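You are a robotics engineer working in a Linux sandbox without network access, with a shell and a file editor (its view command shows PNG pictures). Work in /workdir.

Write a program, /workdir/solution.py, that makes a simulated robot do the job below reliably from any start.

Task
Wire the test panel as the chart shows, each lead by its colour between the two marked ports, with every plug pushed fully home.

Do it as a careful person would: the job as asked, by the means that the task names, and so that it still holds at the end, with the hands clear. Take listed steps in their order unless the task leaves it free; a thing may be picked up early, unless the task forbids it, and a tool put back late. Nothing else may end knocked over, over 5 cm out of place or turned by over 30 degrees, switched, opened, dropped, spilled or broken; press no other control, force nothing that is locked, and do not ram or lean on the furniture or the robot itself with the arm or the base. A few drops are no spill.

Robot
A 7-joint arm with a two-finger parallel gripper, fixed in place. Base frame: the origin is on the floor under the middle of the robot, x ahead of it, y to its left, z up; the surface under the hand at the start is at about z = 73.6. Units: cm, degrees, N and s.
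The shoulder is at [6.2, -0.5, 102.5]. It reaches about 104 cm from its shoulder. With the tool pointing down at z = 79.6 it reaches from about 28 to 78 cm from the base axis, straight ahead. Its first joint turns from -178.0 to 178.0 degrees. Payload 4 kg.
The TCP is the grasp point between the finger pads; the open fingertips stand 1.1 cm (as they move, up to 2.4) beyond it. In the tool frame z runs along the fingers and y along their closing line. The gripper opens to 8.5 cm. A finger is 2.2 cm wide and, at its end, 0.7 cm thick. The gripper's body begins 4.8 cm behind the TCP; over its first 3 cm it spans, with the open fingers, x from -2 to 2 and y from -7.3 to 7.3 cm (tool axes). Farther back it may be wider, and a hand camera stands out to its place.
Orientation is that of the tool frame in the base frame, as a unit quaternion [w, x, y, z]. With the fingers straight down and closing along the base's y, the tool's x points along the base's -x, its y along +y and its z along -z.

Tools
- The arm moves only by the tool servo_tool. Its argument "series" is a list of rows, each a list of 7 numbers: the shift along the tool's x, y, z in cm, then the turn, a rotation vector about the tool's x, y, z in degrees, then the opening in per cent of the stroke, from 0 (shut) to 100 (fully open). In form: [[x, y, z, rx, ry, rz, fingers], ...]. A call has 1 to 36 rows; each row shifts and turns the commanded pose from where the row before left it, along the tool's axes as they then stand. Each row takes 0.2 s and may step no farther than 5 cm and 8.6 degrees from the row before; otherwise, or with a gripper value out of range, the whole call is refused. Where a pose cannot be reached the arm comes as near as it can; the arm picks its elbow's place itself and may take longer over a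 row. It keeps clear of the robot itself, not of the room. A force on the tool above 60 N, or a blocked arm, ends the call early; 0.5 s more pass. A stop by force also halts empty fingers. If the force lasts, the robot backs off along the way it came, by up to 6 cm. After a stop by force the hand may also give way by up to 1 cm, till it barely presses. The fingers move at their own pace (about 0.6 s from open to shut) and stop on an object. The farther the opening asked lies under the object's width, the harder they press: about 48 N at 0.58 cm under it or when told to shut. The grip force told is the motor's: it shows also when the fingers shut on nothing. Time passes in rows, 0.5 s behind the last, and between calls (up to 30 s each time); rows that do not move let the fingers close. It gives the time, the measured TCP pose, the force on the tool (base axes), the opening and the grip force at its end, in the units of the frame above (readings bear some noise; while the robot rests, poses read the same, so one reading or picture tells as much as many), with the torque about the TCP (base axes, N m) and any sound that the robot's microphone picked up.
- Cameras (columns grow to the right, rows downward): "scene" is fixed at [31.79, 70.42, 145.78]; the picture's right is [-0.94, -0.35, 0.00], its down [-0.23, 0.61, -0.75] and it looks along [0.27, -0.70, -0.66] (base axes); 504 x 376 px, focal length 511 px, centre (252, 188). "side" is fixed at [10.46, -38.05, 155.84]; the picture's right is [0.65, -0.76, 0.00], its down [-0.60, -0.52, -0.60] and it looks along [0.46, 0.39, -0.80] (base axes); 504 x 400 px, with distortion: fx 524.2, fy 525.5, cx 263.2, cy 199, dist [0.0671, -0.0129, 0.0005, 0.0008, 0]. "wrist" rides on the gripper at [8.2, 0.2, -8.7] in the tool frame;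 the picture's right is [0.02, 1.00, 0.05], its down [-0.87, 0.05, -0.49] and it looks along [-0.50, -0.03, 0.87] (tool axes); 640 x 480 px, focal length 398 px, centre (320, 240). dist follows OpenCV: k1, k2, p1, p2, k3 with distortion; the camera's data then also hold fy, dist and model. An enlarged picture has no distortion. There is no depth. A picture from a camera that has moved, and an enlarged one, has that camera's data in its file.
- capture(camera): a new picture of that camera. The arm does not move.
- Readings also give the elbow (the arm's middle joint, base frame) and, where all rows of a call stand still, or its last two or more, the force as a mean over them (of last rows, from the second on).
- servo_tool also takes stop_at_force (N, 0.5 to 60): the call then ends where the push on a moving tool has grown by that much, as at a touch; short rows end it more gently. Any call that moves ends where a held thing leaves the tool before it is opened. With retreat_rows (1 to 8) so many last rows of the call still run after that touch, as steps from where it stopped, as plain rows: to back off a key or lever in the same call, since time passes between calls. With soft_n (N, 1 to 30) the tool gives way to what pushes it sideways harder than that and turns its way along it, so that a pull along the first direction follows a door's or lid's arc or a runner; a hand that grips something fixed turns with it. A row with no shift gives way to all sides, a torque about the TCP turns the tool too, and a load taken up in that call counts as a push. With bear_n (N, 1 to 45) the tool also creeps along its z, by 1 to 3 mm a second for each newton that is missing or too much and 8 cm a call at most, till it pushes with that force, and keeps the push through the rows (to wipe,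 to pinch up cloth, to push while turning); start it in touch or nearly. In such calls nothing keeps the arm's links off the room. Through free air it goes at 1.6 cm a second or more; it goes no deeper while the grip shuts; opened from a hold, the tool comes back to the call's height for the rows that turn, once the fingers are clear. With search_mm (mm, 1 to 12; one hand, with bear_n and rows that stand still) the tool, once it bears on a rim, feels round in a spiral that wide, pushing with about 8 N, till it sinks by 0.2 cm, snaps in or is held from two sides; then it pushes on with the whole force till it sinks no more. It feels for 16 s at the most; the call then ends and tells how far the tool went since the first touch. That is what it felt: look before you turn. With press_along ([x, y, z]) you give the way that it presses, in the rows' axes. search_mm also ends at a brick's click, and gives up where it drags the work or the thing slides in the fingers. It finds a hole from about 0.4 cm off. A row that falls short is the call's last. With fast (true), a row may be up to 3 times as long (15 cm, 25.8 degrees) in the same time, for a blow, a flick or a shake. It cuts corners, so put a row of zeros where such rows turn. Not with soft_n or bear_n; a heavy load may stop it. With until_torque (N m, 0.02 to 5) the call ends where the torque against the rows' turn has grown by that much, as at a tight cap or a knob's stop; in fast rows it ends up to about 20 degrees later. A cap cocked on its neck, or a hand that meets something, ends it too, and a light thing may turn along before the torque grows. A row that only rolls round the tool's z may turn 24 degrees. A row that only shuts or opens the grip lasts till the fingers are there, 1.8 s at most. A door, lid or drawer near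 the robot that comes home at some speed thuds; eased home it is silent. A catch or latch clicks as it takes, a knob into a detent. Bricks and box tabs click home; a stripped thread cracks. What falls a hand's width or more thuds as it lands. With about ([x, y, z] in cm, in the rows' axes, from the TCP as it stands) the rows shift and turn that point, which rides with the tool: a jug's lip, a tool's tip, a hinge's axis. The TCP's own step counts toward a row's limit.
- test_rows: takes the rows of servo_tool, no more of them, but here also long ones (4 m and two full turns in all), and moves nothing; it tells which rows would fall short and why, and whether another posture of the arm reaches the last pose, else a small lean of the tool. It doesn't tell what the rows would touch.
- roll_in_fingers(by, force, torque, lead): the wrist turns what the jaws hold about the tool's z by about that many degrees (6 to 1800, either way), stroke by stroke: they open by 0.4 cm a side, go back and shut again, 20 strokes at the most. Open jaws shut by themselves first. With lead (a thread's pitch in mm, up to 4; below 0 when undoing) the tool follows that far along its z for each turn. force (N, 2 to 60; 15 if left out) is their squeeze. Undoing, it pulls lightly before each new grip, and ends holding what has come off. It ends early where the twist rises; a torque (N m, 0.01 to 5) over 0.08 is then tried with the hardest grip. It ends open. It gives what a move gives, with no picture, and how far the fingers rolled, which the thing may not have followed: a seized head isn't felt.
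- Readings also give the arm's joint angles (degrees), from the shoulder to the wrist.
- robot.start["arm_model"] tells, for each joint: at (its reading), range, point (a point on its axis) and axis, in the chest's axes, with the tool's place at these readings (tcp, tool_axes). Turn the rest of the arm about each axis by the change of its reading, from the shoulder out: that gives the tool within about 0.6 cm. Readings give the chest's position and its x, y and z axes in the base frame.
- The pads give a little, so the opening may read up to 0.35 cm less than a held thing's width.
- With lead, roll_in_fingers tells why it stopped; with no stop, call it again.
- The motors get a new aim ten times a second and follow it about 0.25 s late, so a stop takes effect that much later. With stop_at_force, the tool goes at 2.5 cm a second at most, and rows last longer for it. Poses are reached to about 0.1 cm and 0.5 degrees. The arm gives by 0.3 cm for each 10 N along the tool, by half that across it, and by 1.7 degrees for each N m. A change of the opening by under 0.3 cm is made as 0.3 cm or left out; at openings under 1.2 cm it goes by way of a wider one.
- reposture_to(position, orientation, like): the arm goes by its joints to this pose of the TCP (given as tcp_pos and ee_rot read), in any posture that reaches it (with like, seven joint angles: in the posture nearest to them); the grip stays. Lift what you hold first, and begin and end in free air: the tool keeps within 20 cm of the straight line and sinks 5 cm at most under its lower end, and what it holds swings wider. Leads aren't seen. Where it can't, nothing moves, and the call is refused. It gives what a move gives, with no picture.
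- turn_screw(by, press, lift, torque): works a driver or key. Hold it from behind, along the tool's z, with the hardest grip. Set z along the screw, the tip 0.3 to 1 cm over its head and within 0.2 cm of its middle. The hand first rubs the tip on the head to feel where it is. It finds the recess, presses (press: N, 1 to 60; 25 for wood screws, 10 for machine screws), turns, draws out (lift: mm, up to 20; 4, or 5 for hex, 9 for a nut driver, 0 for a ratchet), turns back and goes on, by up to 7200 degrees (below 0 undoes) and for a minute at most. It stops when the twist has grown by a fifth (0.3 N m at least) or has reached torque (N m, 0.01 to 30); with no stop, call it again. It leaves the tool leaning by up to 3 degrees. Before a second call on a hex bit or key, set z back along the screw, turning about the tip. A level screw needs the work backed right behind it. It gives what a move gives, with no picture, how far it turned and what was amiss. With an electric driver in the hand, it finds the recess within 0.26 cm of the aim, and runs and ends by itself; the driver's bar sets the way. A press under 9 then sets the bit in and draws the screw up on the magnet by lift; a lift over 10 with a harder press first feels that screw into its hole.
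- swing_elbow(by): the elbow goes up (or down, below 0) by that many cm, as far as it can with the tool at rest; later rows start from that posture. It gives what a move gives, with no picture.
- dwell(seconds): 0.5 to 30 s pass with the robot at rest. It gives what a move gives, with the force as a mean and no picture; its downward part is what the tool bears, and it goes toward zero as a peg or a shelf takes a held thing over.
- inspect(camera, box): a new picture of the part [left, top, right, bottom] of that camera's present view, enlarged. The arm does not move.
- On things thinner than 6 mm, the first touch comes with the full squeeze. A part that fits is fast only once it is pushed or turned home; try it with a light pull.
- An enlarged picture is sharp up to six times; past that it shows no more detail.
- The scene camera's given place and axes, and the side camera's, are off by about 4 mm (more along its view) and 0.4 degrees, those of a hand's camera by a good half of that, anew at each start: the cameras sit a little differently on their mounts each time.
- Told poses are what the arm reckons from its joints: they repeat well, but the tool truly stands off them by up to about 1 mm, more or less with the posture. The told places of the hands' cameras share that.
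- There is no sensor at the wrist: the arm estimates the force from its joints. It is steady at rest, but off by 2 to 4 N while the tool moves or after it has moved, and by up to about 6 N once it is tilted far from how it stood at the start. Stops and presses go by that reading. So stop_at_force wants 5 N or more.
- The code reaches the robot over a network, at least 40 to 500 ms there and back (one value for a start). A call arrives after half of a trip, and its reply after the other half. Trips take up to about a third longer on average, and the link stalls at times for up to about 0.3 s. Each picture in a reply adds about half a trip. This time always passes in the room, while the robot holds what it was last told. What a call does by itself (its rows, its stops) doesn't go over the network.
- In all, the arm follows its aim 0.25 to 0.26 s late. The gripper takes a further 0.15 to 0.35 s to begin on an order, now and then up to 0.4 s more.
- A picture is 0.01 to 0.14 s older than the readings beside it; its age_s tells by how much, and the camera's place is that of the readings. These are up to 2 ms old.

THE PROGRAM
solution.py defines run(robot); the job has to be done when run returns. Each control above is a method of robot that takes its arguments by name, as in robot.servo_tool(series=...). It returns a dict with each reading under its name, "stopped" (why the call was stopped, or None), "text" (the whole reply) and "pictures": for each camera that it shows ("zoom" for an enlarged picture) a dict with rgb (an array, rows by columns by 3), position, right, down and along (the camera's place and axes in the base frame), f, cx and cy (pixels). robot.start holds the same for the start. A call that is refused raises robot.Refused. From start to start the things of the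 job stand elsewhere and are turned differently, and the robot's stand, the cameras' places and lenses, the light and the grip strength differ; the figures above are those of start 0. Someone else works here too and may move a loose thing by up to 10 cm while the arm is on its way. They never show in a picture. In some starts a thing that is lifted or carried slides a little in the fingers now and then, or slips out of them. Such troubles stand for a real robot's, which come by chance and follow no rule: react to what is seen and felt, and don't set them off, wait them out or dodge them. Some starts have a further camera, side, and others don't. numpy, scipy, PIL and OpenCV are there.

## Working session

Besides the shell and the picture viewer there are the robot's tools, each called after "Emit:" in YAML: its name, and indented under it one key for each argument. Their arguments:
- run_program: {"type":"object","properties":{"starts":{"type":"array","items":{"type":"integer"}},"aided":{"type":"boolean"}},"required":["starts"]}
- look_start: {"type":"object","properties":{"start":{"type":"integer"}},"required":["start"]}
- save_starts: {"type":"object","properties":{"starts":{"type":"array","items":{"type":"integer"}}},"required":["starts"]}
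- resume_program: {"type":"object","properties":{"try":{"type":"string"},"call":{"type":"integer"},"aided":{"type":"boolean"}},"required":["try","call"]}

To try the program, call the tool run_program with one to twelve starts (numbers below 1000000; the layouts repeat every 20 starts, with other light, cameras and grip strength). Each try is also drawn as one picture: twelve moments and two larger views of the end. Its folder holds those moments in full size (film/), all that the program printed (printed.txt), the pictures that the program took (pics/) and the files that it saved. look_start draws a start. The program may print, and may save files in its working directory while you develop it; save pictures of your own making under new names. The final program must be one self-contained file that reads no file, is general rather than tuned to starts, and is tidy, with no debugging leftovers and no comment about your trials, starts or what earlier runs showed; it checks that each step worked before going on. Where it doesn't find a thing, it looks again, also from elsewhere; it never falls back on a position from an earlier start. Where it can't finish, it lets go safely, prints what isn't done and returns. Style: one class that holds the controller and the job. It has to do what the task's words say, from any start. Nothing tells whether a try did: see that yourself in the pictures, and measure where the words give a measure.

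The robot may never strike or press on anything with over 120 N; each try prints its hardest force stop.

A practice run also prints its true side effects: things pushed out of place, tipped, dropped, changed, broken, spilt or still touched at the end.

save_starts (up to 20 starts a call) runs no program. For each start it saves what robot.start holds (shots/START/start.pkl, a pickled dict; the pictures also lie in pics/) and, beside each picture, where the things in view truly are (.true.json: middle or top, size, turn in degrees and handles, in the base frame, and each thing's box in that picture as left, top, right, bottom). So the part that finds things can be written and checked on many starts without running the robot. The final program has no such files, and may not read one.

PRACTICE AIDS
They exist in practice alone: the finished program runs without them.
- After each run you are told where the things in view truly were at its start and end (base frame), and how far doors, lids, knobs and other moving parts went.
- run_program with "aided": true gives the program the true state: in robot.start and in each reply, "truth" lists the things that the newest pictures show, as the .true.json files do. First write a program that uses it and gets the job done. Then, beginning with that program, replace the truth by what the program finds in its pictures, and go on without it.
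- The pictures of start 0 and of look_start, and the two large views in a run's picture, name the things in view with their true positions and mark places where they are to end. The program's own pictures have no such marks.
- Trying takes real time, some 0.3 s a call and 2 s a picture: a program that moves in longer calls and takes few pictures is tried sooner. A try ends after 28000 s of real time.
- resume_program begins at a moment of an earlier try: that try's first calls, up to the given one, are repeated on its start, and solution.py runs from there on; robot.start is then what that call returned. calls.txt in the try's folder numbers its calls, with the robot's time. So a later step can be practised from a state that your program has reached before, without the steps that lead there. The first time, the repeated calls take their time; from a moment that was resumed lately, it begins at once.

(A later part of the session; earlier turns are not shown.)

```bash
cd /workdir && cat dev/g_plugin.py
```

```text
    # ------------------------------------------------------------------ the plug in the hand

    def holding(self):
        return abs(self.gap - 2 * BODY_RADIUS * self.scale) < 0.25

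    def held_outline(self, colour):
        """Points on those edges of a plug that show between the fingers, and the way the edges run there."""
        tip, pin = BODY_HALF + PIN_LENGTH[colour], PIN_RADIUS[colour]
        arcs = ((tip - 0.12, pin - 0.05, range(-50, 51, 25)), (BODY_HALF, 0.63, range(-60, 61, 12)),
                (-1.27, 0.625, (-135, -125, -115, 115, 125, 135)), (-1.31, 0.42, range(-60, 61, 30)),
                (TAIL, 0.28, (-130, -120, -40, 0, 40, 120, 130)))
        edges = [((t, radius * np.sin(angle), radius * np.cos(angle)), (0.0, np.cos(angle), -np.sin(angle)))
                 for t, radius, angles in arcs for angle in np.radians(angles)]
        for side in (-1, 1):
            edges += [((t, side * (0.28 + 0.14 * (t - TAIL)), 0.0), (1.0, side * 0.14, 0.0))
                      for t in np.linspace(-2.25, -1.7, 5)]
            edges += [((t, side * pin, 0.0), (1.0, 0.0, 0.0)) for t in np.arange(tip - 0.2, 2.0, -0.2)]
        return np.transpose(edges, (1, 0, 2)) * self.scale

    def held_scores(self, view, colour, holds, blur):
        """How well the picture's edges bear out each of these ways of holding the plug, from 0 to 1."""
        per_cm = view["f"] / np.linalg.norm(view["tcp"] - view["eye"])
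        logs = log_colour(view["rgb"], blur * per_cm)
        across, down = (np.gradient(logs, axis=axis) * blur * per_cm for axis in (1, 0))
        tensor = np.dstack([(across * across).sum(-1), (across * down).sum(-1), (down * down).sum(-1)])
        tensor /= tensor[..., :1] + tensor[..., 2:] + 0.12 ** 2
        points, runs = self.held_outline(colour)
        frames = view["tool"] @ np.diag([-1.0, 1.0, -1.0]) @ turn("y", -holds[:, 3:])
        placed = (view["tcp"] + holds[:, :3] @ view["tool"].T)[:, None] + points @ frames.transpose(0, 2, 1)
        pixels = project(view, placed)
        run = unit(project(view, placed + 0.01 * runs @ frames.transpose(0, 2, 1)) - pixels)
        weights = np.dstack([run[..., 1] ** 2, -2 * run[..., 0] * run[..., 1], run[..., 0] ** 2])
        return np.sqrt(np.abs((sample(tensor, pixels) * weights).sum(-1))).mean(1)

    def fit_held(self, view, colour, held, spread):
        """The hold that suits the picture best, about within the spread of the given one, and its score.

        A hold is the middle of the plug's body in the tool frame, then the rise of its pin against the tool.
        """
        random = np.random.default_rng(0)
        holds = held + spread * random.normal(size=(12000, 4))
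        for blur in (0.04, 0.03, 0.02, 0.015, 0.015):
            scores = self.held_scores(view, colour, holds, blur)
            order = np.argsort(0.01 * (((holds - held) / spread) ** 2).sum(1) - scores)
            best, score = holds[order[:60]], scores[order[0]]
            first, second, third = random.choice(best, (3, 2500))
            holds = np.r_[best, first + 0.5 * (second - third) + random.normal(size=(2500, 4)) * blur * [0.5, 0.3, 0.5, 20]]
        return best[0], score

    def check_held(self, view, colour, held):
        """The hold as the picture shows it, in case the plug has slid. None if no such plug shows."""
        steady, steady_score = self.fit_held(view, colour, held, np.array([0.08, 0.04, 0.04, 1.0]))
        slid, slid_score = self.fit_held(view, colour, held, np.array([0.6, 0.04, 0.35, 14.0]))
        print('  # fit', steady - held, round(steady_score, 2), slid - held, round(slid_score, 2))  # DBG
        if slid_score > steady_score + 0.05: print('SLID%d' % view['n'], (slid - held).round(1))  # DBG
        if max(steady_score, slid_score) < 0.33:
            print('NOHELD%d' % view['n'])  # DBG
            return None
        return slid if slid_score > steady_score + 0.05 else steady

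    def put_down(self):
        """Lays whatever the fingers hold on the table before the panel."""
        if self.opening == 0.0 and self.gap > 0.03:
            x, y, _ = self.to_panel(self.tcp)
            place = self.from_panel([min(x, -12.0), min(y, 18.0), 0.0])
            place -= unit((place - self.shoulder) * [1, 1, 0]) * max(self.reach(place, (0, 0, 0)) - 66.0, 0.0)
            self.move(self.tcp - turn("z", self.heading)[:, 0] * np.clip(x + 7.0, 0.0, 4.0), stop_at_force=15.0)
            self.move(place + UP * 8.0, (self.attitude[0], 0.0, 0.0), stop_at_force=TUG)
            self.move(self.tcp * [1, 1, 0] + UP * (self.origin[2] + 2.7), stop_at_force=7.0)
        self.let_go()

    # ------------------------------------------------------------------ plugging in

    def home_pose(self, index, held):
        """The hand's pose with the held plug fully home. The hand rolls about the plug to reach a far port."""
        body = self.from_panel([-BODY_HALF, PORT_Y[index], PORT_Z])
        side = np.sign(wrap(bearing(body - self.shoulder) - self.heading))
        for roll in range(0, 38, 2):
            attitude = np.array([self.heading, side * roll, -held[3]])
            place = body - tool_axes(attitude) @ held[:3]
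            if self.reach(place, attitude) < EASY_REACH + roll / 20:
                break
        return place, attitude

    def ready_pose(self, index, held, clearance):
        """The hand's pose with the pin's tip that far before the port."""
        home, attitude = self.home_pose(index, held)
        return home - turn("z", self.heading)[:, 0] * (PIN_LENGTH[self.wiring[index]] * self.scale + clearance), attitude

    def carry(self, index, held):
        """Lifts the plug over the other leads and lowers it before its port. Stops if the cord catches."""
        ready, attitude = self.ready_pose(index, held, 1.1)
        back = -turn("z", self.heading)[:, 0]
        level = UP * (self.origin[2] + 12.5)
        above = ready * [1, 1, 0] + level + back
        lifted = self.tcp * [1, 1, 0] + level + back * max(self.to_panel(self.tcp)[0] + 11.0, 0.0)
        trail = 13.0 if len(self.open_ports(self.wiring[index])) == 2 else 5.0  # keeps a loose end off the panel
        legs = [(self.tcp + UP * 2.5, self.attitude), (lifted + 2.5 * unit(above - lifted), self.attitude),
                (above + trail * back, attitude), (above, attitude), (ready, attitude)]
        return all(self.pull(*leg) and self.holding() for leg in legs)

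    def take_aim(self, index, held):
        """Looks between the fingers at the plug and its port. Gives the hold; None if the plug can't go in so."""
        for _ in range(3):
            view = self.enlarge(self.tcp + self.axes @ (held[:3] - [1.1, 0.0, 0.0]), 10.0)
            seen = self.check_held(view, self.wiring[index], held)
            if seen is None or not self.hand_fits(*self.home_pose(index, seen), self.gap, 0.05):
                print('UNFIT')  # DBG
                return None
            print('held', self.wiring[index], view['n'], seen, self.true_error(self.held_pose(seen), self.wiring[index]))  # DBG
            moved, held = np.abs(seen - held) @ [1.0, 0.0, 1.0, 0.05] > 0.5, seen
            if not moved:
                break
            self.move(*self.ready_pose(index, held, 1.1), step=0.5, stop_at_force=TUG)
        rings = [ring[5:-5, 5:-5] for ring in self.port_patterns(view)]
        marks = self.find_marks(dict(view, gap=WIDE_OPEN), rings, (PORT_Y[index], PORT_Z), 0.45, 0.5)
        print('  # port', index, [(m['place'] - (PORT_Y[index], PORT_Z), m['score']) for m in marks])  # DBG
        if not marks:
            in_picture = project(view, self.port(index) + 0.85 * UP)[1] < len(view["rgb"]) - 1
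            print(('NOPORT%d' if in_picture else 'BLIND%d') % view['n'])  # DBG
            return None if in_picture else held
        self.fit_panel([(view, (0.0, PORT_Y[index], PORT_Z), marks[0]["pixel"])], [0.2, 0.2, 0.01, 0.0, 0.0, 0.0])
        return held

    def twist_strokes(self, index, held):
        """Steps that turn the plug to and fro about its axis, within the arm's reach and clear of the next port."""
        home, attitude = self.home_pose(index, held)
        body = home + tool_axes(attitude) @ held[:3]
        rolled = {roll: attitude + [0.0, roll, 0.0] for roll in range(-24, 25)}
        free = [0] + [roll for roll, leant in rolled.items()
                      if abs(leant[1]) < 40.0 and self.reach(body - tool_axes(leant) @ held[:3], leant) < FULL_REACH]
        low = max(min(free), min(-12, max(free) - 24))
        high = min(max(free), low + 24)
        strokes = np.diff([0, high, low, high, low, 0])
        counts = np.abs(strokes) // 5 + 1
        return np.repeat(strokes / counts, counts)

    def press(self, index, held):
        """Twists the plug in until it snaps home. False if its pin is not in the port.

        A straight push would have to be hard enough to shove the loose panel away.
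        """
        home, _ = self.home_pose(index, held)
        inward, strokes = turn("z", self.heading)[:, 0], self.twist_strokes(index, held)
        pin_length = PIN_LENGTH[self.wiring[index]] * self.scale
        short, push, stalled = (home - self.tcp) @ inward, -self.force @ inward, False
        missed = False
        for cycle in range(20):
            seated = self.snapped or (short < 0.1 and stalled)
            feed = np.clip((7.0 + 0.5 * cycle - push) / 20.0, 0.1 * seated, 0.25 if short > 0.65 else 0.18)
            if not self.hand_fits(self.tcp + feed * inward - 1.5 * UP, self.attitude, self.gap, -0.1):
                print('NEAR')  # DBG
                break
            axis = inward @ self.axes
            self.servo([*(np.r_[feed / len(strokes) * axis, stroke * axis] for stroke in strokes), *np.zeros((2, 6))],
                       about=held[:3].tolist())
            before, short, push = short, (home - self.tcp) @ inward, -self.force @ inward
            stalled = push > 9.0 and before - short < 0.03
            print('  push', self.wiring[index], index, np.r_[(self.tcp - home) @ turn('z', self.heading), (self.force @ turn('z', self.heading))[1:], len(strokes)], round(push, 1), self.snapped)  # DBG
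            astray = np.linalg.norm(home - self.tcp - short * inward) > 0.5
            missed = not self.snapped and (astray or not self.holding() or (short > pin_length - 0.35 and push > 7.5))
            if seated or missed or short < -0.5:
                break
        self.move(self.tcp - inward * (np.clip(push / 20.0, 0.0, 1.5) + 0.6 * missed), step=0.3)
        return not missed

    def insert(self, index, held):
        """Feeds the pin into the port, a little higher or lower if it catches, and pushes the plug home."""
        self.snapped = False
        for offset in (0.0, -0.15, 0.15, -0.3, 0.3):
            start, attitude = self.ready_pose(index, held, 0.4)
            start += offset * tool_axes(attitude)[:, 2]
            self.move(start, attitude, step=0.5)
            self.settle(start, attitude, 0.08)
            stroke = PIN_LENGTH[self.wiring[index]] * self.scale + 0.2
            self.move(self.tcp + turn("z", self.heading)[:, 0] * stroke, step=0.15, stop_at_force=6.0)
            if not self.holding():
                return False
            if self.press(index, held):
                return True
        return False

    def plug_in(self, plug, grip):
        index = min(self.open_ports(plug["colour"]), key=lambda port: abs(PORT_Y[port]))
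        if not self.close_on(grip):
            return False
        held = np.r_[(plug["pose"][:3] - self.tcp) @ self.axes * [1, 0, 1], plug["pose"][4] - self.attitude[2]]
        held = self.take_aim(index, held) if self.carry(index, held) else None
        if held is not None and self.insert(index, held):
            self.let_go()
        else:
            print('FAIL', self.gap, self.stopped)  # DBG
            self.put_down()
        self.check_port(index)
        return index in self.plugged

    def gap_at_port(self, index):
        """How far the plug in that port stands out from fully home, in cm; None if there is no plug."""
        view = self.look_at(self.port(index), (self.heading, 0.0, 12.0), 22.0)
        if not self.track_panel(view) and self.find_panel_again():
            view = self.look_at(self.port(index), (self.heading, 0.0, 12.0), 22.0)
        fits = [self.fit_plug(np.r_[self.from_panel([-BODY_HALF - out, PORT_Y[index], PORT_Z]), self.heading, 0.0],
                              [view], self.wiring[index], [0.5, 0.5, 0.01, 4.0, 0.5]) for out in (0.0, 0.5, 1.0)]
        pose, support = max(fits, key=lambda fit: fit[1])
        x, y, _ = self.to_panel(pose[:3])
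        print('gap', index, self.wiring[index], round(-(x + BODY_HALF) * self.scale, 3), round(support, 2), y - PORT_Y[index], self.true_error(pose, self.wiring[index]))  # DBG
        return -(x + BODY_HALF) * self.scale if support > 0.4 and abs(y - PORT_Y[index]) < 0.3 else None

    def reseat(self, index, gap):
        """Takes a plug that stands out of its port by its rear end and pushes it on."""
        held = np.array([-0.9, 0.0, 1.75, -10.0])
        home, attitude = self.home_pose(index, held)
        self.snapped = False
        if self.close_on({"place": home - gap * turn("z", self.heading)[:, 0], "attitude": attitude, "opening": 2.8,
                          "width": 2 * BODY_RADIUS * self.scale, "point": self.port(index)}):
            self.press(index, held)
            self.let_go()

    def check_port(self, index):
        """Looks whether a plug sits in the port, and pushes it on if it is not fully home."""
        gap = self.gap_at_port(index)
        for _ in range(2):
            if gap is not None and gap > HOME_GAP:
                self.reseat(index, gap)
                gap = self.gap_at_port(index)
        self.plugged.pop(index, None)
        if gap is not None:
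            self.plugged[index] = gap

    # ------------------------------------------------------------------ the job

    def open_ports(self, colour):
        return [index for index, wanted in enumerate(self.wiring) if wanted == colour and index not in self.plugged]

    def under_loop(self, plug, colour):
        """Whether the plug lies where the lead of that colour hangs once it is plugged in."""
        left, right = PORT_Y[np.array(self.wiring) == colour]
        x, y, _ = self.to_panel(plug["pose"][:3])
        return right - 2.0 < y < left + 2.0 and x > -10.0 - 0.5 * (left - right)

    def lies_under_another(self, colour, plugs, tables):
        """Whether another cord cuts this lead in two in any of the pictures."""
        ends = np.array([plug["pose"][:3] for plug in plugs if plug["colour"] == colour])
        for table in tables:
            lead = cv2.morphologyEx(table[colour] + 1 - table["seen"], cv2.MORPH_CLOSE, disc(1))
            pieces = ndimage.maximum_filter(ndimage.label(lead > 0.5, np.ones((3, 3)))[0], 7).astype(np.float32)
            if len(set(sample(pieces, np.round(self.map_cells(table, ends)))) - {0}) > 1:
                return True
        return False

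    def leads_in_turn(self):
        """The lead that is half plugged in, unless it gives trouble; else all that are left."""
        left = [colour for colour in COLOURS if self.open_ports(colour) and self.setbacks[colour] <= MAX_SETBACKS]
        return [colour for colour in left if len(self.open_ports(colour)) == 1 and self.setbacks[colour] < 4] or left

    def next_plug(self, colours):
        """The loose plug of these colours that is easiest to take and least likely to cause a tangle."""
        plugs, tables = self.scan_table(colours)

        def effort(plug):
            colour, grip = plug["colour"], self.working_grip(plug)
            costs = [grip["cost"] if grip else 1.5, 1.5, *(0.7 + other["cost"] for other in self.carrying_grips(plug))]
            return (0.5 * min(costs) + 3.0 * max(0.85 - plug["support"], 0.0)
                    + 0.2 * COLOURS.index(colour) + 0.4 * max(self.setbacks[colour] - 2, 0)
                    + 1.0 * self.lies_under_another(colour, plugs, tables[:2])
                    + 0.6 * sum(self.under_loop(other, colour) for other in plugs if other["colour"] != colour)
                    + 0.6 * any(self.under_loop(plug, done) for done in COLOURS if not self.open_ports(done)))

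        print('efforts', [round(effort(p), 2) for p in plugs])  # DBG
        return min(plugs, key=effort, default=None)

    def work_on(self, plug):
        """Plugs it in, or first lays it where the fingers can get at it. False if there is no way to take it."""
        colour, grip = plug["colour"], self.working_grip(plug)
        if not grip or grip["cost"] > 0.55 + 0.35 * self.shifts[colour]:
            other = self.shifting_grip(plug)
            if not grip and (not other or other["cost"] > 0.7):
                middle = plug["pose"][:3] + 10.0 * unit(self.from_panel([-20.0, 0.0, BODY_RADIUS]) - plug["pose"][:3])
                view = self.look_at(middle, (self.heading, 0.0, -12.0), 29.0)
                wider = dict(plug, table=self.table_map(view, middle, (22.0, 22.0), 0.07))
                better = self.shifting_grip(wider)
                if better and (not other or better["cost"] < other["cost"]):
                    plug, other = wider, better
            if other and (not grip or other["cost"] + 0.1 + 0.2 * self.shifts[colour] < grip["cost"]):
                self.shift_plug(plug, other)
                self.shifts[colour] += 1
                return True
        if grip:
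            self.shifts[colour] = 0 if self.plug_in(plug, grip) else -1
        return grip is not None

    def take_next_step(self):
        """Brings one plug into its port, or nearer to being taken."""
        count, colours = len(self.plugged), self.leads_in_turn()
        sighted = self.next_plug(colours)
        plug = sighted and self.examine(sighted)
        if sighted:
            colours = [sighted["colour"]]
        if not (plug and self.work_on(plug)):
            if sighted:
                self.failed_grips.append((sighted["pose"][:3], 1.5))
            for index in [index for index in self.plugged if self.wiring[index] in colours]:
                self.check_port(index)
                self.draw_out(index)
        for colour in colours:
            self.setbacks[colour] = 0 if len(self.plugged) > count else self.setbacks[colour] + (1 if sighted else 2)

    def wire_panel(self):
        for _ in range(MAX_ROUNDS):
            print('=== round', _, sorted(self.plugged), 'call', self.robot.calls)  # DBG
            if _ > 24: break  # DBG
            self.take_next_step()
            if not self.leads_in_turn():
                for index in range(len(PORT_Y)):
                    self.check_port(index)
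                if not self.leads_in_turn():
                    return

    def run(self):
        try:
            if not self.find_panel():
                print("Not done: the test panel was not found.")
            elif not self.read_chart():
                print("Not done: the chart could not be read.")
            else:
                self.wire_panel()
            self.look_at(self.from_panel([-8, 0, 0]), (self.heading, 0, 10), 42)  # DBG
            self.take_posture()
        except self.robot.Refused as refusal:
            print(f"Stopped, as the robot refused a move: {refusal}")
            self.put_down()
        print('END', sorted(self.plugged))  # DBG
        for index, colour in enumerate(self.wiring):
            if self.plugged.get(index, np.inf) > HOME_GAP:
                print(f"Not done: no {colour} plug is fully home in port {index + 1} from the left.")
```

```bash
cd /workdir && cat dev/c_panel.py
```

```text
    # ------------------------------------------------------------------ the panel

    def from_panel(self, points):
        return self.origin + self.scale * np.asarray(points, float) @ turn("z", self.heading).T

    def to_panel(self, points):
        return (points - self.origin) @ turn("z", self.heading) / self.scale

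    def port(self, index):
        return self.from_panel([0.0, PORT_Y[index], PORT_Z])

    @staticmethod
    def box_colours(logs):
        """How much each pixel looks like each of the coloured boxes, from its colour against a neutral one."""
        chroma = logs[..., [0, 2]] - logs[..., 1:2]
        strength = np.linalg.norm(chroma, axis=-1) + 1e-6
        return {name: ramp(strength, 0.15, 0.28) * ramp(chroma @ np.float32(hue) / strength, 0.85, 0.95)
                for name, hue in BOX_HUES.items()}

    def spot_panel(self, views):
        """Sets the panel's rough place from its coloured boxes; gives how well they match, up to 1."""
        points, owners = [], []
        for name, (right, left, top) in BOXES.items():
            for y in np.linspace(right + 1.2, left - 1.2, 5 if name == "teal" else 3):
                points += [(0.0, y, 2.7), (0.0, y, top - 1.0), (3.0, y, top), (8.5, y, top), (-4.0, y, 0.0)]
                owners += [name] * 4 + [None]
        points += [(x, y, z) for x, z in ((0.0, 4.0), (4.0, 7.0)) for y in (14.0, 19.0, -34.0)]
        owners += [None] * 6
        weights = np.array([[1.0 if owner == name else -0.7 for name in BOXES] for owner in owners], np.float32)
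        points = np.array(points) * self.scale
        maps = [self.box_colours(log_colour(view["rgb"], 1.0)) for view in views]
        maps = [cv2.GaussianBlur(np.dstack(list(colours.values())), (0, 0), 2.0) for colours in maps]

        def best_of(xs, ys, headings):
            origins = np.array([(x, y, self.origin[2]) for x in xs for y in ys if 40 < np.hypot(x, y) < 95])
            scores = np.zeros((len(headings), len(origins)))
            for row, heading in enumerate(headings):
                placed = origins[:, None] + points @ turn("z", heading).T
                for view, colours in zip(views, maps):
                    scores[row] += (sample(colours, project(view, placed)) * weights).sum((1, 2))
            row, column = np.unravel_index(scores.argmax(), scores.shape)
            return origins[column], float(headings[row]), scores.max() / (weights > 0).sum()

        origin, heading, _ = best_of(np.arange(-10, 95, 2.5), np.arange(-90, 90, 2.5), np.arange(-100, 101, 8))
        near = np.arange(-3.0, 3.1, 0.5)
        self.origin, self.heading, match = best_of(origin[0] + near, origin[1] + near, heading + 2.5 * near)
        return match

    def face_picture(self, view, middle, half):
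        """A part of the panel's front as seen square on; what is hidden is not a number."""
        ys, zs = (centre + FACE_CELL * np.arange(-count, count + 1) for centre, count in zip(middle, half))
        y, z = np.meshgrid(ys, zs)
        shade = np.where(self.clear_of_fingers(view), view["rgb"][..., :2].mean(-1), np.nan).astype(np.float32)
        return sample(shade, project(view, self.from_panel(np.dstack([0 * y, y, z]))), np.nan)

    def find_marks(self, view, patterns, middle, slack, floor):
        """Where the patterns show on the panel's front, within the slack of the middle; best first."""
        rows, columns = (size // 2 for size in patterns[0].shape)
        play = np.round(np.divide(slack, FACE_CELL) * np.ones(2)).astype(int)
        shade = self.face_picture(view, middle, play + [columns, rows])
        hidden = ndimage.maximum_filter(np.isnan(shade), patterns[0].shape)[rows:-rows, columns:-columns]
        scores = [cv2.matchTemplate(np.nan_to_num(shade), pattern, cv2.TM_CCOEFF_NORMED) for pattern in patterns]
        score = np.where(hidden, -1.0, np.max(scores, axis=0))
        marks = []
        for row, column in peaks(score, floor, 21):
            if 0 < row < score.shape[0] - 1 and 0 < column < score.shape[1] - 1:
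                lines = np.array([score[row, column - 1:column + 2], score[row - 1:row + 2, column]])
                if lines.min() > 0:
                    fine = 0.5 * (lines[:, 0] - lines[:, 2]) / (lines @ [1.0, -2.0, 1.0] - 1e-9)
                    place = middle + FACE_CELL * ([column, row] - play + fine)
                    marks.append({"place": place, "pixel": project(view, self.from_panel([0.0, *place])),
                                  "score": score[row, column]})
        return marks

    def port_patterns(self, view, size=1.0):
        """A port's hole and rings, for both sizes of hole and for dark and light paint."""
        radius = np.hypot(*np.mgrid[-19:20, -19:20]) * FACE_CELL / size
        blur = max(0.8, 0.7 * np.linalg.norm(self.origin - view["eye"]) / view["f"] / FACE_CELL)
        rings = [np.select([radius < hole, radius < hole + 0.07, radius < 0.44, radius < 0.64],
                           [0.0, 1.6, paint, 1.0], paint) for hole, paint in ((0.21, 0.35), (0.31, 0.25), (0.21, 1.1))]
        return [cv2.GaussianBlur(ring.astype(np.float32), (0, 0), blur) for ring in rings]

    def middle_ports(self, view):
        """Sightings of the row of four evenly spaced ports, for a panel that is known only roughly."""
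        rings = [ring for size in (0.8, 0.9, 1.0, 1.1, 1.2, 1.3) for ring in self.port_patterns(view, size)]
        marks = self.find_marks(view, rings, (0.0, PORT_Z), (16.0, 6.0), 0.55)[:20]
        best, best_score = [], 0.0
        for row in itertools.combinations(sorted(marks, key=lambda mark: -mark["place"][0]), 4):
            steps = -np.diff([mark["place"] for mark in row], axis=0)
            score = sum(mark["score"] for mark in row)
            if np.ptp(steps, axis=0).max() < 0.4 and np.abs(steps - [4.8, 0.0]).max() < 1.4 and score > best_score:
                best, best_score = row, score
        return [(view, (0.0, y, PORT_Z), mark["pixel"]) for y, mark in zip(PORT_Y[2:], best)]

    def sight_marks(self, view, slack):
        """Sightings of the empty ports and of the labels: the view, the place on the panel and the pixel."""
        rings = self.port_patterns(view)
        sought = [(rings, y, PORT_Z) for index, y in enumerate(PORT_Y) if index not in self.plugged and slack < 1.5]
        sought += [([label], PORT_Y[index], LABEL_Z) for index, label in self.labels.items()]
        return [(view, (0.0, y, z), mark["pixel"]) for patterns, y, z in sought
                for mark in self.find_marks(view, patterns, (y, z), slack, 0.7)[:1]]

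    def fit_panel(self, sightings, spread):
        """Fits the panel's origin, heading and scale and the camera's mounting; gives the typical miss in cm."""
        first = np.r_[self.origin, self.heading, self.scale, self.mount_error]
        spread = np.r_[spread[:5], [spread[5]] * 6] + 1e-4

        def errors(values):
            self.origin, self.heading, self.scale, self.mount_error = values[:3], values[3], values[4], values[5:]
            misses = []
            for view, mark, pixel in sightings:
                point = self.from_panel(mark)
                misses.append((project(self.corrected(view, self.mount_error), point) - pixel)
                              * np.linalg.norm(point - view["eye"]) / view["f"])
            return np.r_[np.ravel(misses) / 0.04, (values - first) / spread]

        fit = least_squares(errors, first, loss="soft_l1", x_scale=spread)
        return 0.04 * np.percentile(np.abs(errors(fit.x)[:-len(first)]), 75)

    def survey_panel(self, standoff):
        """Finds the ports from several sides, which also calibrates the hand camera, and notes their labels."""
        self.labels = {}
        middle = self.from_panel([0.0, 0.0, PORT_Z])
        views = [self.look_at(middle, (self.heading + swing, 0.0, 25.0), standoff) for swing in (-15.0, 25.0)]
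        sightings = [sighting for view in views for sighting in self.middle_ports(view)]
        if len(sightings) < 8 or self.fit_panel(sightings, [5.0, 5.0, 2.0, 10.0, 0.1, 0.0]) > 0.3:
            return False
        for y, swing, roll, pitch, distance in ((17, 20, 0, 28, 26), (0, 75, -35, 0, 24), (-4, 10, 0, 0, 21),
                                                (0, -50, 25, 0, 24), (-17, -5, 0, 28, 26), (0, 10, 0, 35, 26)):
            target = self.from_panel([0.0, y, PORT_Z])
            views.append(self.look_at(target, (self.heading + swing, roll, pitch), distance))
        for slack in (1.0, 0.4):
            sightings = [sighting for view in views for sighting in self.sight_marks(view, slack)]
            miss = self.fit_panel(sightings, [5.0, 5.0, 2.0, 10.0, 0.1, 0.3])
            views = [self.corrected(view, self.mount_error) for view in views]
        inward = turn("z", self.heading)[:, 0]
        for index, y in enumerate(PORT_Y):
            lines = [self.port(index) - view["eye"] for view in views]
            for best in np.argsort([-(line @ inward) / (line @ line) for line in lines]):
                label = self.face_picture(views[best], (y, LABEL_Z), (50, 18))
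                if not np.isnan(label).any():
                    self.labels[index] = label
                    break
        print('survey', len(sightings), miss, self.origin, self.heading, self.scale, self.mount_error)  # DBG
        return miss < 0.12 and len({mark for _, mark, _ in sightings}) >= 6

    def find_panel(self):
        views = [self.make_view(picture, False) for name, picture in self.robot.start["pictures"].items()
                 if name != "wrist"]
        match = self.spot_panel([self.lens, *views])
        self.take_posture()
        for standoff in (30.0, 38.0, 27.0, 34.0):
            if match > 0.5 and self.survey_panel(standoff):
                return True
            self.origin[2], self.scale, self.mount_error = TABLE_Z, 1.0, np.zeros(6)
            match = self.search_panel()
        return False

    def search_panel(self):
        """Looks round for the panel's coloured boxes."""
        views, azimuth = [], bearing(self.lens["tcp"])
        for heading in (azimuth + 45.0, azimuth + 10.0, azimuth - 25.0):
            self.travel(turn("z", heading) @ [55.0, 0.0, self.origin[2] + 34.0], (heading, 0.0, 12.0))
            views.append(self.look())
        views.append(self.make_view(self.robot.capture(camera="scene")["pictures"]["scene"], False))
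        return self.spot_panel(views)

    def track_panel(self, view):
        """Follows the panel, which stands loose, by its ports and labels. False if it is not about where it was."""
        before = self.origin, self.heading
        for slacks in ((0.5,), (3.5, 0.5)):
            for slack in slacks:
                sightings = self.sight_marks(view, slack)
                found = len(sightings) >= 2 and self.fit_panel(sightings, [1.0, 1.0, 0.03, 2.0, 0.0, 0.0]) < 0.1
                if not found:
                    break
            print('track', slacks, len(sightings), found, self.origin - before[0], self.heading - before[1])  # DBG
            if found:
                return True
            self.origin, self.heading = before
        return False

    def find_panel_again(self):
        for attempt in range(3):
            if attempt:
                self.search_panel()
            middle = self.from_panel([0.0, 0.0, PORT_Z])
            if all(self.track_panel(self.look_at(middle, (self.heading + swing, 0.0, 25.0), distance))
                   for swing, distance in ((0.0, 36.0), (15.0, 28.0))):
                return True
        return False

    # ------------------------------------------------------------------ the chart

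    def chart_boxes(self, view):
        """The pixels of the teal, green and orange boxes as they are drawn in a row on the chart."""
        logs, light = log_colour(view["rgb"], 1.0), view["rgb"].min(-1)
        paper = np.median(logs[light >= np.percentile(light, 92)], axis=0)
        choices = []
        for likeness in self.box_colours(logs - paper).values():
            mask = cv2.morphologyEx(np.uint8(likeness > 0.3), cv2.MORPH_CLOSE, disc(view["f"] / 80))
            blobs, count = ndimage.label(ndimage.binary_opening(ndimage.binary_fill_holes(mask), disc(view["f"] / 55)))
            cut_off = np.r_[blobs[0], blobs[-1]]
            choices.append([np.argwhere(blobs == label) for label in range(1, count + 1) if label not in cut_off])
        for boxes in itertools.product(*choices):
            teal, green, orange = (box.mean(0) for box in boxes)
            span = teal[1] - orange[1]
            if (np.linalg.norm(0.36 * teal + 0.64 * orange - green) < 0.08 * span
                    and all(0.08 < len(box) / span ** 2 < 0.6 for box in boxes)):
                return boxes
        return None

    def chart_colours(self, view):
        """The colours of the lines that leave the chart's row of boxes, from left to right."""
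        rgb = view["rgb"].astype(np.float32)
        boxes = self.chart_boxes(view)
        if not boxes:
            return []
        rows, columns = np.concatenate([box[np.unique(box[:, 1], return_index=True)[1][8:-8]] for box in boxes]).T
        slope, row = least_squares(lambda line: np.polyval(line, columns) - rows, [0.0, np.median(rows)],
                                   loss="soft_l1").x
        middle = boxes[0][:, 1].mean()
        span = middle - boxes[2][:, 1].mean()
        # The hand camera sees the chart upside down.
        columns = np.arange(middle + 1.2 * span, middle - 1.14 * span, -0.5)
        pixels = np.column_stack([columns, slope * columns + row])
        strip = np.mean([sample(rgb, pixels - [0.0, share * span]) for share in (0.05, 0.06, 0.07)], axis=0)
        strip /= ndimage.median_filter(strip, (int(span), 1), mode="reflect") + 1.0
        lines, _ = ndimage.label(ndimage.binary_closing(strip.min(1) < 0.87, np.ones(int(0.15 * span))))
        colours = []
        for (line,) in ndimage.find_objects(lines):
            third = (line.stop - line.start) // 3
            red, green, blue = strip[line.start + third:line.stop - third].mean(0)
            if third > 0.02 * span:
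                colours.append("red" if red > 1.3 * green + 0.1 else "blue" if blue > 1.5 * red + 0.15
                               else "white" if green > 0.6 else "black")
        return colours[-len(PORT_Y):]

    def read_chart(self):
        for y, swing, distance in ((0, 0, 42), (-8, 0, 44), (8, 0, 44), (0, 12, 50), (0, -12, 50), (0, 0, 36)):
            view = self.look_at(self.from_panel([22.0, y, 15.5]), (self.heading + swing, 0.0, 40.0), distance)
            boxes = self.chart_boxes(view)
            if not boxes:
                continue
            teal, _, orange = (box.mean(0)[::-1] for box in boxes)
            colours = self.chart_colours(self.zoom(teal, 2.7 * np.linalg.norm(teal - orange)))
            print('chart', colours)  # DBG
            if sorted(colours) == sorted(2 * COLOURS):
                self.wiring = colours
                return True
        return False
```

```bash
cd /workdir && cat dev/e_plugs.py dev/dbg.py dev/full.py; cat mk br2 rd; ls runs | tail -20
```

```text
    # ------------------------------------------------------------------ seeing the leads

    @staticmethod
    def clear_of_fingers(view):
        """A mask that is 0 where the gripper hides the picture."""
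        mask = np.ones(view["rgb"].shape[:2], np.float32)
        inner, tip = view["gap"] / 2 - 0.1, finger_reach(view["gap"]) + 0.15
        pad = [(1.2, inner, tip), (1.2, inner + 1.2, tip), (1.2, inner, tip - 4.5), (1.4, inner + 2.0, tip - 4.5)]
        link = [(1.9, inner, tip - 4.5), (1.9, inner + 3.2, tip - 4.0), (2.2, 7.5, -6.0), (2.2, inner, -6.0)]
        for section, side in itertools.product((pad, link), (-1, 1)):
            corners = np.array([(end * x, side * y, z) for x, y, z in section for end in (-1, 1)])
            pixels = project(view, view["tcp"] + corners @ view["tool"].T)
            cv2.fillConvexPoly(mask, cv2.convexHull(np.clip(pixels, -2e4, 2e4).astype(np.int32)), 0.0)
        return mask

    def table_map(self, view, middle, extent, cell):
        """The table as from straight above, and how much each cell of it looks like each lead."""
        xs, ys = (np.arange(-half, half, cell) for half in extent)
        axes = turn("z", self.heading)[:, :2]
        corner = np.r_[middle[:2], self.origin[2] + BODY_RADIUS * self.scale] + axes @ [xs[0], ys[0]]
        cells = corner + np.dstack(np.meshgrid(xs - xs[0], ys - ys[0])) @ axes.T
        pixels, local = project(view, cells), self.to_panel(cells)
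        seen = sample(self.clear_of_fingers(view), pixels) > 0.99
        seen &= (local[..., 0] < -0.7) | (np.abs(local[..., 1]) > 34.0)
        logs = np.log(sample(view["rgb"].astype(np.float32), pixels) + 8.0)
        logs = (logs - (np.median(logs[seen], axis=0) if seen.any() else 0.0)) * seen[..., None]
        logs = cv2.GaussianBlur(logs, (0, 0), 0.6)
        light = logs.mean(-1)
        ground = cv2.medianBlur(np.clip(light * 80 + 160, 0, 255).astype(np.uint8), 2 * int(2.8 / cell) + 1)
        light = light - (ground.astype(np.float32) - 160) / 80
        red = ramp(logs[..., 0] - logs[..., 1], 0.2, 0.55)
        blue = ramp(logs[..., 2] - logs[..., 0], 0.2, 0.55)
        grey = 1.0 - np.maximum(red, blue)
        return {"corner": corner, "axes": axes, "cell": cell, "view": view, "seen": seen.astype(np.float32),
                "red": red, "blue": blue,
                "white": ramp(light, 0.12, 0.32) * grey, "black": ramp(-light, 0.22, 0.52) * grey}

    @staticmethod
    def map_cells(table, points):
        return (points - table["corner"]) @ table["axes"] / table["cell"]

    def outline(self, pose, eye):
        """Points on a plug's outline as seen from the eye, and the outline's outward directions there.

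        A pose is the middle of the body, then the heading and the rise of the pin, in degrees.
        """
        axis = plug_axis(pose)
        towards = unit(eye - pose[:3])
        side = unit(np.cross(axis, towards))
        facing = np.cross(side, axis) * np.sign(-towards @ axis)
        profile = [(t, BODY_RADIUS) for t in np.linspace(-1.05, 1.15, 8)]
        profile += [(t, 0.41 + 0.135 * (t + BODY_HALF)) for t in (-1.65, -1.83, -2.0, -2.18)]
        profile += [(t, 0.2) for t in (-2.6, -2.9)]
        points = [t * axis + sign * radius * side for t, radius in profile for sign in (-1, 1)]
        runs = [sign * axis for _ in profile for sign in (-1, 1)]
        for end, shares in ((1, (-0.8, -0.65, -0.5, 0.5, 0.65, 0.8)), (-1, (-0.82, 0.82))):
            for share in shares:
                depth = np.sqrt(1 - share ** 2)
                points.append(end * BODY_HALF * axis + BODY_RADIUS * (share * side + end * depth * facing))
                runs.append(share * facing - end * depth * side)
        return pose[:3] + self.scale * np.array(points), np.array(runs)

    def outline_edges(self, pose, view, colour, slack):
        """For each point of the outline: the nearby edge in the picture, its normal, and its contrast."""
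        points, runs = self.outline(pose, view["eye"])
        pixels = project(view, points)
        normals = unit(project(view, points + 0.01 * runs) - pixels)[:, ::-1] * [-1, 1]
        per_cm = view["f"] / np.linalg.norm(pose[:3] - view["eye"])
        step = max(0.5, per_cm / 70)
        count = int(max(slack * per_cm, 1.5) / step)
        offsets = np.arange(-count - 3, count + 4) * step
        strip = sample(view["rgb"], pixels[:, None] + offsets[:, None] * normals[:, None]).astype(float)
        level = ndimage.gaussian_filter1d(strip @ CONTRAST[colour], 1.0, axis=1)
        drop = (level[:, :-4] - level[:, 4:]) / (strip.mean((1, 2))[:, None] + 15.0)
        offsets = offsets[2:-2]
        best = 1 + (drop * (1 - 0.5 * (offsets / offsets[-1]) ** 2))[:, 1:-1].argmax(1)
        before, at, after = (drop[np.arange(len(best)), best + k] for k in (-1, 0, 1))
        fine = np.clip(0.5 * (before - after) / np.minimum(before - 2 * at + after, -1e-6), -1, 1)
        return pixels + (offsets[best] + step * fine)[:, None] * normals, normals, ramp(at, 0.04, 0.2), per_cm

    def fit_plug(self, pose, views, colour, spread, slacks=(0.4, 0.25, 0.12)):
        """Fits a plug to its edges, within the spread of the given pose. Gives the share of the outline found."""
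        first, values = np.r_[pose, 0.0], np.r_[pose, 0.0]
        spread = np.r_[spread, 0.03]
        for slack in slacks:
            edges = [self.outline_edges(values, view, colour, slack) for view in views]
            weights = np.concatenate([edge[2] for edge in edges])

            def misses(trial):
                return np.concatenate([
                    (((project(view, self.outline(trial, view["eye"])[0]) - pixels) * normals).sum(1) / per_cm
                     + trial[5]) / (0.01 + 0.3 / per_cm)
                    for view, (pixels, normals, _, per_cm) in zip(views, edges)])

            errors, shift = misses(values), np.zeros(6)
            slopes = np.column_stack([(misses(values + 1e-3 * row) - errors) / 1e-3 for row in np.eye(6)])
            for softness in (4.0, 2.0, 1.0, 1.0):
                trust = weights / (1 + ((errors + slopes @ shift) / softness) ** 2)
                shift = np.linalg.solve(slopes.T * trust @ slopes + np.diag(spread ** -2.0),
                                        (first - values) / spread ** 2 - slopes.T * trust @ errors)
            values = values + shift
        return values[:5], float(np.mean(weights * ramp(np.abs(misses(values)), 3.0, 1.5)))

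    def find_plugs(self, table, colour, floor=0.55):
        """The plugs of that colour that lie on the map, the surest first."""
        cell = 0.17
        solid = table[colour]
        if colour == "black":  # its gloss leaves a light stripe along the body
            solid = cv2.morphologyEx(solid, cv2.MORPH_CLOSE, disc(0.3 / table["cell"]))
        look = cv2.resize(solid, None, fx=table["cell"] / cell, fy=table["cell"] / cell, interpolation=cv2.INTER_AREA)
        ys, xs = np.mgrid[-22:23, -22:23] * cell / self.scale
        angles, scores = np.arange(0, 360, 10), []
        for angle in np.radians(angles):
            t, r = xs * np.cos(angle) + ys * np.sin(angle), np.abs(ys * np.cos(angle) - xs * np.sin(angle))
            parts = ((0.8, (np.abs(t) < 1.25) & (r < 0.6)), (0.2, (np.abs(t + 2.2) < 0.9) & (r < 0.22)),
                     (-0.4, (np.abs(t) < 1.3) & (np.abs(r - 1.0) < 0.25)),
                     (-0.2, (np.abs(t - 1.75) < 0.35) & (np.abs(r - 0.5) < 0.25)),
                     (-0.2, (np.abs(t + 1.9) < 0.45) & (np.abs(r - 0.7) < 0.22)))
            kernel = sum(weight * part / part.sum() for weight, part in parts)
            scores.append(cv2.filter2D(look, -1, kernel.astype(np.float32)))
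        scores = np.array(scores)
        found = []
        for row, column in peaks(scores.max(0), 0.42, 7)[:7]:
            place = table["corner"] + table["axes"] @ ((np.array([column, row]) + 0.5) * cell - table["cell"] / 2)
            for flip in (0, 180):
                guess = np.r_[place, self.heading + angles[scores[:, row, column].argmax()] + flip, 0.0]
                pose, support = self.fit_plug(guess, [table["view"]], colour, [1.0, 1.0, 0.03, 20.0, 1.0])
                body = pose[:3] + np.mgrid[-1:1:7j, -0.45:0.45:5j, 0:0:1j].reshape(3, -1).T @ turn("z", pose[3]).T
                filled = sample(solid, self.map_cells(table, body)).mean()
                ends = pose[:3] + np.linspace([1.6, -1.6], [3.4, -3.4], 10)[..., None] * plug_axis(pose)
                at_pin, at_cord = sample(solid, self.map_cells(table, ends)).mean(0)
                support *= ramp(filled, 0.3, 0.7) * (1.0 - 0.5 * ramp(at_pin - at_cord, -0.25, 0.25))
                found.append({"pose": pose, "colour": colour, "support": support})
        return self.distinct([plug for plug in found if plug["support"] > floor])

    def trace_cord(self, table, plug, length):
        """Follows the cord away from a plug, under other cords too: points and their headings towards the plug."""
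        own = table[plug["colour"]]
        middle = cv2.GaussianBlur(own, (0, 0), 0.15 / table["cell"])
        covered = np.max([table[colour] for colour in COLOURS], axis=0)
        merit = np.max([np.minimum(middle, 0.6 + 0.15 * middle), 0.5 * covered, 0.72 * (1 - table["seen"])], axis=0)
        step, bends = 0.5, np.array([-32.0, -22.0, -14.0, -8.0, -3.0, 0.0, 3.0, 8.0, 14.0, 22.0, 32.0])
        tail = plug["pose"][:3] + plug_axis(plug["pose"]) * TAIL * self.scale
        paths, scores = np.r_[tail, plug["pose"][3]][None, None], np.zeros(1)
        for _ in range(int(length / step)):
            headings = paths[:, -1, 3:] + bends
            ahead = np.dstack([np.cos(np.radians(headings)), np.sin(np.radians(headings)), 0 * headings])
            points = paths[:, -1:, :3] - step * ahead
            gains = sample(merit, self.map_cells(table, points), 0.72) - (bends / 50.0) ** 2
            totals = (scores[:, None] + gains).ravel()
            ends, order = np.dstack([points, headings]).reshape(-1, 4), np.argsort(-totals)
            unlike = np.unique(np.round(ends[order] / [0.15, 0.15, 1.0, 10.0]), axis=0, return_index=True)[1]
            best = order[np.sort(unlike)[:200]]
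            paths, scores = np.concatenate([paths[best // len(bends)], ends[best, None]], axis=1), totals[best]
        cells = self.map_cells(table, paths[0, :, :3])
        lost = np.cumsum(sample(covered, cells) < 0.3) > 2
        return paths[0][~lost & (sample(own, cells) > 0.5)]

    def clutter(self, table, plug=None, cord=()):
        """What lies on the map besides that plug and that piece of its cord, weighted by how high it may be."""
        black = cv2.morphologyEx(table["black"], cv2.MORPH_OPEN, disc(0.13 / table["cell"]))
        things = ramp(np.max([table["red"], table["blue"], table["white"], black], axis=0), 0.5, 0.9)
        if plug:
            tip = BODY_HALF + PIN_LENGTH[plug["colour"]]
            profile = ((tip + 0.2, 0.5), (1.5, 0.5), (1.5, 0.85), (-1.5, 0.85), (-1.5, 0.65), (TAIL - 0.4, 0.45))
            rim = [(t, side * radius, 0.0) for side in (1, -1) for t, radius in profile[::side]]
            rim = plug["pose"][:3] + self.scale * np.array(rim) @ turn("ZY", plug["pose"][3:5] * [1, -1]).T
            rim = on_plane(table["view"], project(table["view"], rim), table["corner"], UP)
            cv2.fillPoly(things, [np.int32(np.round(self.map_cells(table, rim)))], 0.0)
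        if len(cord):
            cv2.polylines(things, [np.int32(np.round(self.map_cells(table, cord[:, :3])))], False, 0.0,
                          int(0.85 / table["cell"]))
        thick = cv2.morphologyEx(things, cv2.MORPH_CLOSE, disc(0.2 / table["cell"]))
        thick = cv2.morphologyEx(thick, cv2.MORPH_OPEN, disc(0.4 / table["cell"]))
        raised = sum(table[colour] for colour in {self.wiring[index] for index in self.plugged}) > 0.5
        return np.max([1.5 * thick, np.where(raised, 1.0, 0.45) * things, 0.15 * (1.0 - table["seen"])], axis=0)

    def covered(self, plug):
        """Whether a cord lies on the plug, which breaks the even shading along its body or its tail."""
        view, pose = plug["table"]["view"], plug["pose"]
        for first, last, radius, limit in ((-1.0, 1.0, 0.35, 0.42), (TAIL, -1.0, 0.12, 0.63)):
            core = np.mgrid[first:last:0.05, -radius:radius:7j, 0:0:1j][..., 0].transpose(1, 2, 0)
            core = pose[:3] + self.scale * core @ turn("ZY", pose[3:5] * [1, -1]).T
            logs = np.log(sample(view["rgb"], project(view, core)) + 15.0)
            if np.ptp(ndimage.uniform_filter1d(logs, 4, axis=0), axis=0).max(-1).mean() > limit:
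                return True
        return False

    def scan_table(self, colours):
        """Looks over the table, from one place after another, until the loose plugs of these colours are seen."""
        spots = [(x, y, pitch) for y in (-10.0, 8.0, -26.0, 22.0) for x, pitch in ((-17.0, 0.0), (-7.0, 8.0))]
        spots += [(-34.0, y, 0.0) for y in (-12.0, 14.0, -36.0)] + [(-14.0, y, 0.0) for y in (-42.0, 38.0)]
        missing = {colour: len(self.open_ports(colour)) for colour in colours}
        plugs, tables = [], []
        for x, y, pitch in spots:
            target = self.from_panel([x, y, 0.0])
            view = self.look_at(target, (self.heading, 0.0, pitch - 13.0), 38.0)
            table = self.table_map(view, self.from_panel([x - 4.0, y, 0.0]), (24.0, 35.0), 0.1)
            tables.append(table)
            plugs += [dict(plug, table=table) for colour in colours for plug in self.find_plugs(table, colour)]
            plugs = self.distinct([plug for plug in plugs if not self.in_a_port(plug, plug["table"]["view"])])
            sure = [plug["colour"] for plug in plugs if plug["support"] > 0.75]
            complete = all(sure.count(colour) >= missing[colour] for colour in colours)
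            if sure and len(tables) >= (min(len(colours), 2) if complete else 5):
                break
        print('scan', [(p['colour'], self.to_panel(p['pose'][:3])[:2].round(1), round(p['pose'][3]), round(p['support'], 2)) for p in plugs])  # DBG
        return [plug for colour in colours
                for plug in [plug for plug in plugs if plug["colour"] == colour][:missing[colour]]], tables

    @staticmethod
    def distinct(plugs):
        kept = []
        for plug in sorted(plugs, key=lambda plug: -plug["support"]):
            if not any(other["colour"] == plug["colour"] and same_plug(other["pose"], plug["pose"]) for other in kept):
                kept.append(plug)
        return kept

    def in_a_port(self, plug, view):
        """Whether a plug taken to lie on the table is one that sits in a port."""
        x, y, _ = self.to_panel(on_plane(view, project(view, plug["pose"][:3]), self.port(0), UP))
        return any(np.hypot(x + BODY_HALF, y - PORT_Y[index]) < 1.5 for index in self.plugged)

    def examine(self, plug):
        """Measures a plug from close by, from the side and from above. None if it is not there."""
        place, colour = plug["pose"][:3], plug["colour"]
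        heading = self.wrist_heading(plug["pose"][3], place)
        above, attitude = self.viewpoint(place, (heading, 0.0, -12.0), 23.0)
        sideways = turn("z", heading)[:, 1] * 10.0
        aside = min(above + sideways, above - sideways, key=lambda spot: abs(self.reach(spot, attitude) - 48.0))
        self.travel(aside, attitude)
        views = [self.look()]
        self.move(above, attitude)
        views.append(self.look())
        table = self.table_map(views[1], place, (18.0, 18.0), 0.06)
        found = [other for other in self.find_plugs(table, colour, 0.35)
                 if np.linalg.norm(other["pose"][:3] - place) < 3.0 and not self.in_a_port(other, views[1])]
        for other in sorted(found, key=lambda other: np.linalg.norm(other["pose"][:3] - place) - 3 * other["support"]):
            sight = views[1]["eye"] - other["pose"][:3]
            fits = [self.fit_plug(other["pose"] + np.r_[sight * lift / sight[2], 0.0, 0.0], views, colour,
                                  [0.5, 0.5, 0.4, 8.0, 10.0], (0.35, 0.2, 0.1, 0.1)) for lift in (0.0, 0.6, 1.3, 2.2)]
            pose, support = max(fits, key=lambda fit: fit[1])
            resting = self.origin[2] + self.scale * (BODY_RADIUS + 1.15 * abs(np.sin(np.radians(pose[4]))))
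            if pose[2] < resting + 0.25:
                pose[:3] += sight * (resting - pose[2]) / sight[2]
            print('examine', colour, pose, support, 'height', pose[2] - self.origin[2] - BODY_RADIUS * self.scale, self.true_error(pose, colour))  # DBG
            if support > 0.55:
                return {"pose": pose, "colour": colour, "support": support, "table": table}
        return None


import pickle as _pk, time as _tm
np.set_printoptions(precision=3, suppress=True, linewidth=200, legacy='1.25')
_log=open('log.txt','w',buffering=1); _print=print
def print(*a): _print(*a,file=_log)
class Dbg(PanelWiring):
    nv = 0
    truth = None
    def read(self, reply):
        PanelWiring.read(self, reply); self.reply = reply
        extra = [l for l in reply['text'].split('\n') if not l.startswith(('clock','tcp_pos','ee_rot','contact_f','torque','finger_gap','grip_f','joint','elbow','chest'))]
        print('  . t%.1f' % reply['clock'], self.tcp, self.attitude.round(1), 'F', self.force, 'gap', self.gap, reply['grip_force'], 'J', self.joints.round().astype(int), (self.stopped or '')[:60], [e[:150] for e in extra if not e.startswith(('mean force','stopped in'))] or '')
    def make_view(self, picture, on_hand=True):
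        v = PanelWiring.make_view(self, picture, on_hand); v['n'] = self.nv
        w = dict(v); w['png'] = cv2.imencode('.png', w.pop('rgb'))[1]
        w['state'] = {k: x for k, x in self.__dict__.items() if k in ('origin','heading','scale','mount_error','attitude','opening','plugged','wiring','table','finger_tip')}
        w['truth'] = self.robot.truth
        _pk.dump(w, open('v%03d.pkl' % self.nv, 'wb')); print('  view', self.nv, 'call', self.robot.calls); self.nv += 1
        return v
    def held_pose(self, held):
        axis = self.axes @ [-np.cos(np.radians(held[3])), 0.0, -np.sin(np.radians(held[3]))]
        return np.r_[self.tcp + self.axes @ held[:3], bearing(axis), np.degrees(np.arcsin(axis[2]))]
    def true_error(self, pose, colour):
        L=[x for x in (self.robot.truth or []) if x['name']==colour+' patch plug']
        if not L: return None
        c=pose[:3]+plug_axis(pose)*(PIN_LENGTH[colour]-1)/2*self.scale
        x=min(L,key=lambda x:np.linalg.norm(c-x['centre']))
        return 'TRUE', np.r_[(c-x['centre'])@turn('z',pose[3]),(pose[3]-x['yaw'])%180-90,pose[4],x['tilt']-90].round(2)
class Tap:
    def __init__(s, r): s.r = r; s.start = r.start; s.Refused = r.Refused; s.truth = r.start.get('truth'); s.calls = 0
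    def __getattr__(s, k):
        f = getattr(s.r, k)
        def g(**kw):
            s.calls += 1
            o = f(**kw)
            if o.get('truth') and o.get('pictures'): s.truth = o['truth']
            return o
        return g
def run(robot):
    t=_tm.time()
    Dbg(Tap(robot)).run()
    print('real',_tm.time()-t)
#!/bin/bash
cd /workdir; cat dev/[a-z]_*.py dev/dbg.py dev/$1.py > solution.py; python3 -m py_compile solution.py; date
#!/bin/sh
./br "$@" | sed 's/ end-\?0\.[123] snap//g; s/ G(0\.[0-3],-\?0\.[012])//g; s/gap0=-0\.[01][0-9]\/0\.[6-9][0-9]*/ok0/g; s/ ok0 ok1 ok2 ok3 ok4 ok5 ok6 ok7 END \[0, 1, 2, 3, 4, 5, 6, 7\] real.*/\nALLOK/' | awk '/^r[0-9]+ c[0-9]+ v[0-9]+: s[0-9] ex-[a-z]+ P\([0-9] n[0-9] max([0-9]|1[012])\) ok[0-9]$/ {printf "%s ", $9; next} {print}'
#!/bin/sh
awk "/=== round $2 /,/=== round $(($2+1)) /" runs/$1/log.txt | sed 's/  */ /g; s/\[ /[/g' | grep -v '^efforts\|^scan' | cut -c1-${4:-200} | sed -n "${3:-1,200}p"
019_start45
020_start45
021_start45
022_start45
023_start45
024_start45
025_start45
026_start45
027_start100
027_start101
027_start102
027_start103
027_start104
027_start106
027_start107
027_start109
027_start115
027_start116
027_start45
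027_start73
```

```bash
cd /workdir && ./br2 runs/027_start115; grep -n "=== round" runs/027_start115/log.txt
```

```text
##### runs/027_start115
 survey 42 0.031 POSTURE chart8
ok2 r1 c55 v19: s1 ex-white G(0.4,0.0) SLID22 [-0.  0. -0.  4.] P(1 n7 max7) ok1
ok5 ok6 ok4 ok7 r6 c215 v46: s2 ex-black shift [-8. -5.] 8 covered G(0.4,-0.1)
ok3 r8 c265 v55: s1 ex-black ok3 DRAW 64 shift [-10.   9.] 9 covered G(0.5,-0.0)
r9 c293 v64: s1 ex-black ok3 DRAW 92 shift [-13.  -1.] 3 covered G(0.4,0.0)
r10 c315 v69: HEARD:thud s2 ex-black FAIL 1.32 None T! T! T! T! T(-0.5,0.0,-2.5) gap0=0.71/0.1
r11 c356 v81: s1 ex-black shift [-7. -0.] 3
ok0 ALLOK
29:=== round 0 [] call 21
81:=== round 1 [2] call 55
130:=== round 2 [1, 2] call 86
180:=== round 3 [1, 2, 5] call 119
228:=== round 4 [1, 2, 5, 6] call 150
280:=== round 5 [1, 2, 4, 5, 6] call 184
328:=== round 6 [1, 2, 4, 5, 6, 7] call 215
350:=== round 7 [1, 2, 4, 5, 6, 7] call 231
401:=== round 8 [1, 2, 3, 4, 5, 6, 7] call 265
438:=== round 9 [1, 2, 3, 4, 5, 6, 7] call 293
469:=== round 10 [1, 2, 3, 4, 5, 6, 7] call 315
523:=== round 11 [1, 2, 3, 4, 5, 6, 7] call 356
547:=== round 12 [1, 2, 3, 4, 5, 6, 7] call 374
```

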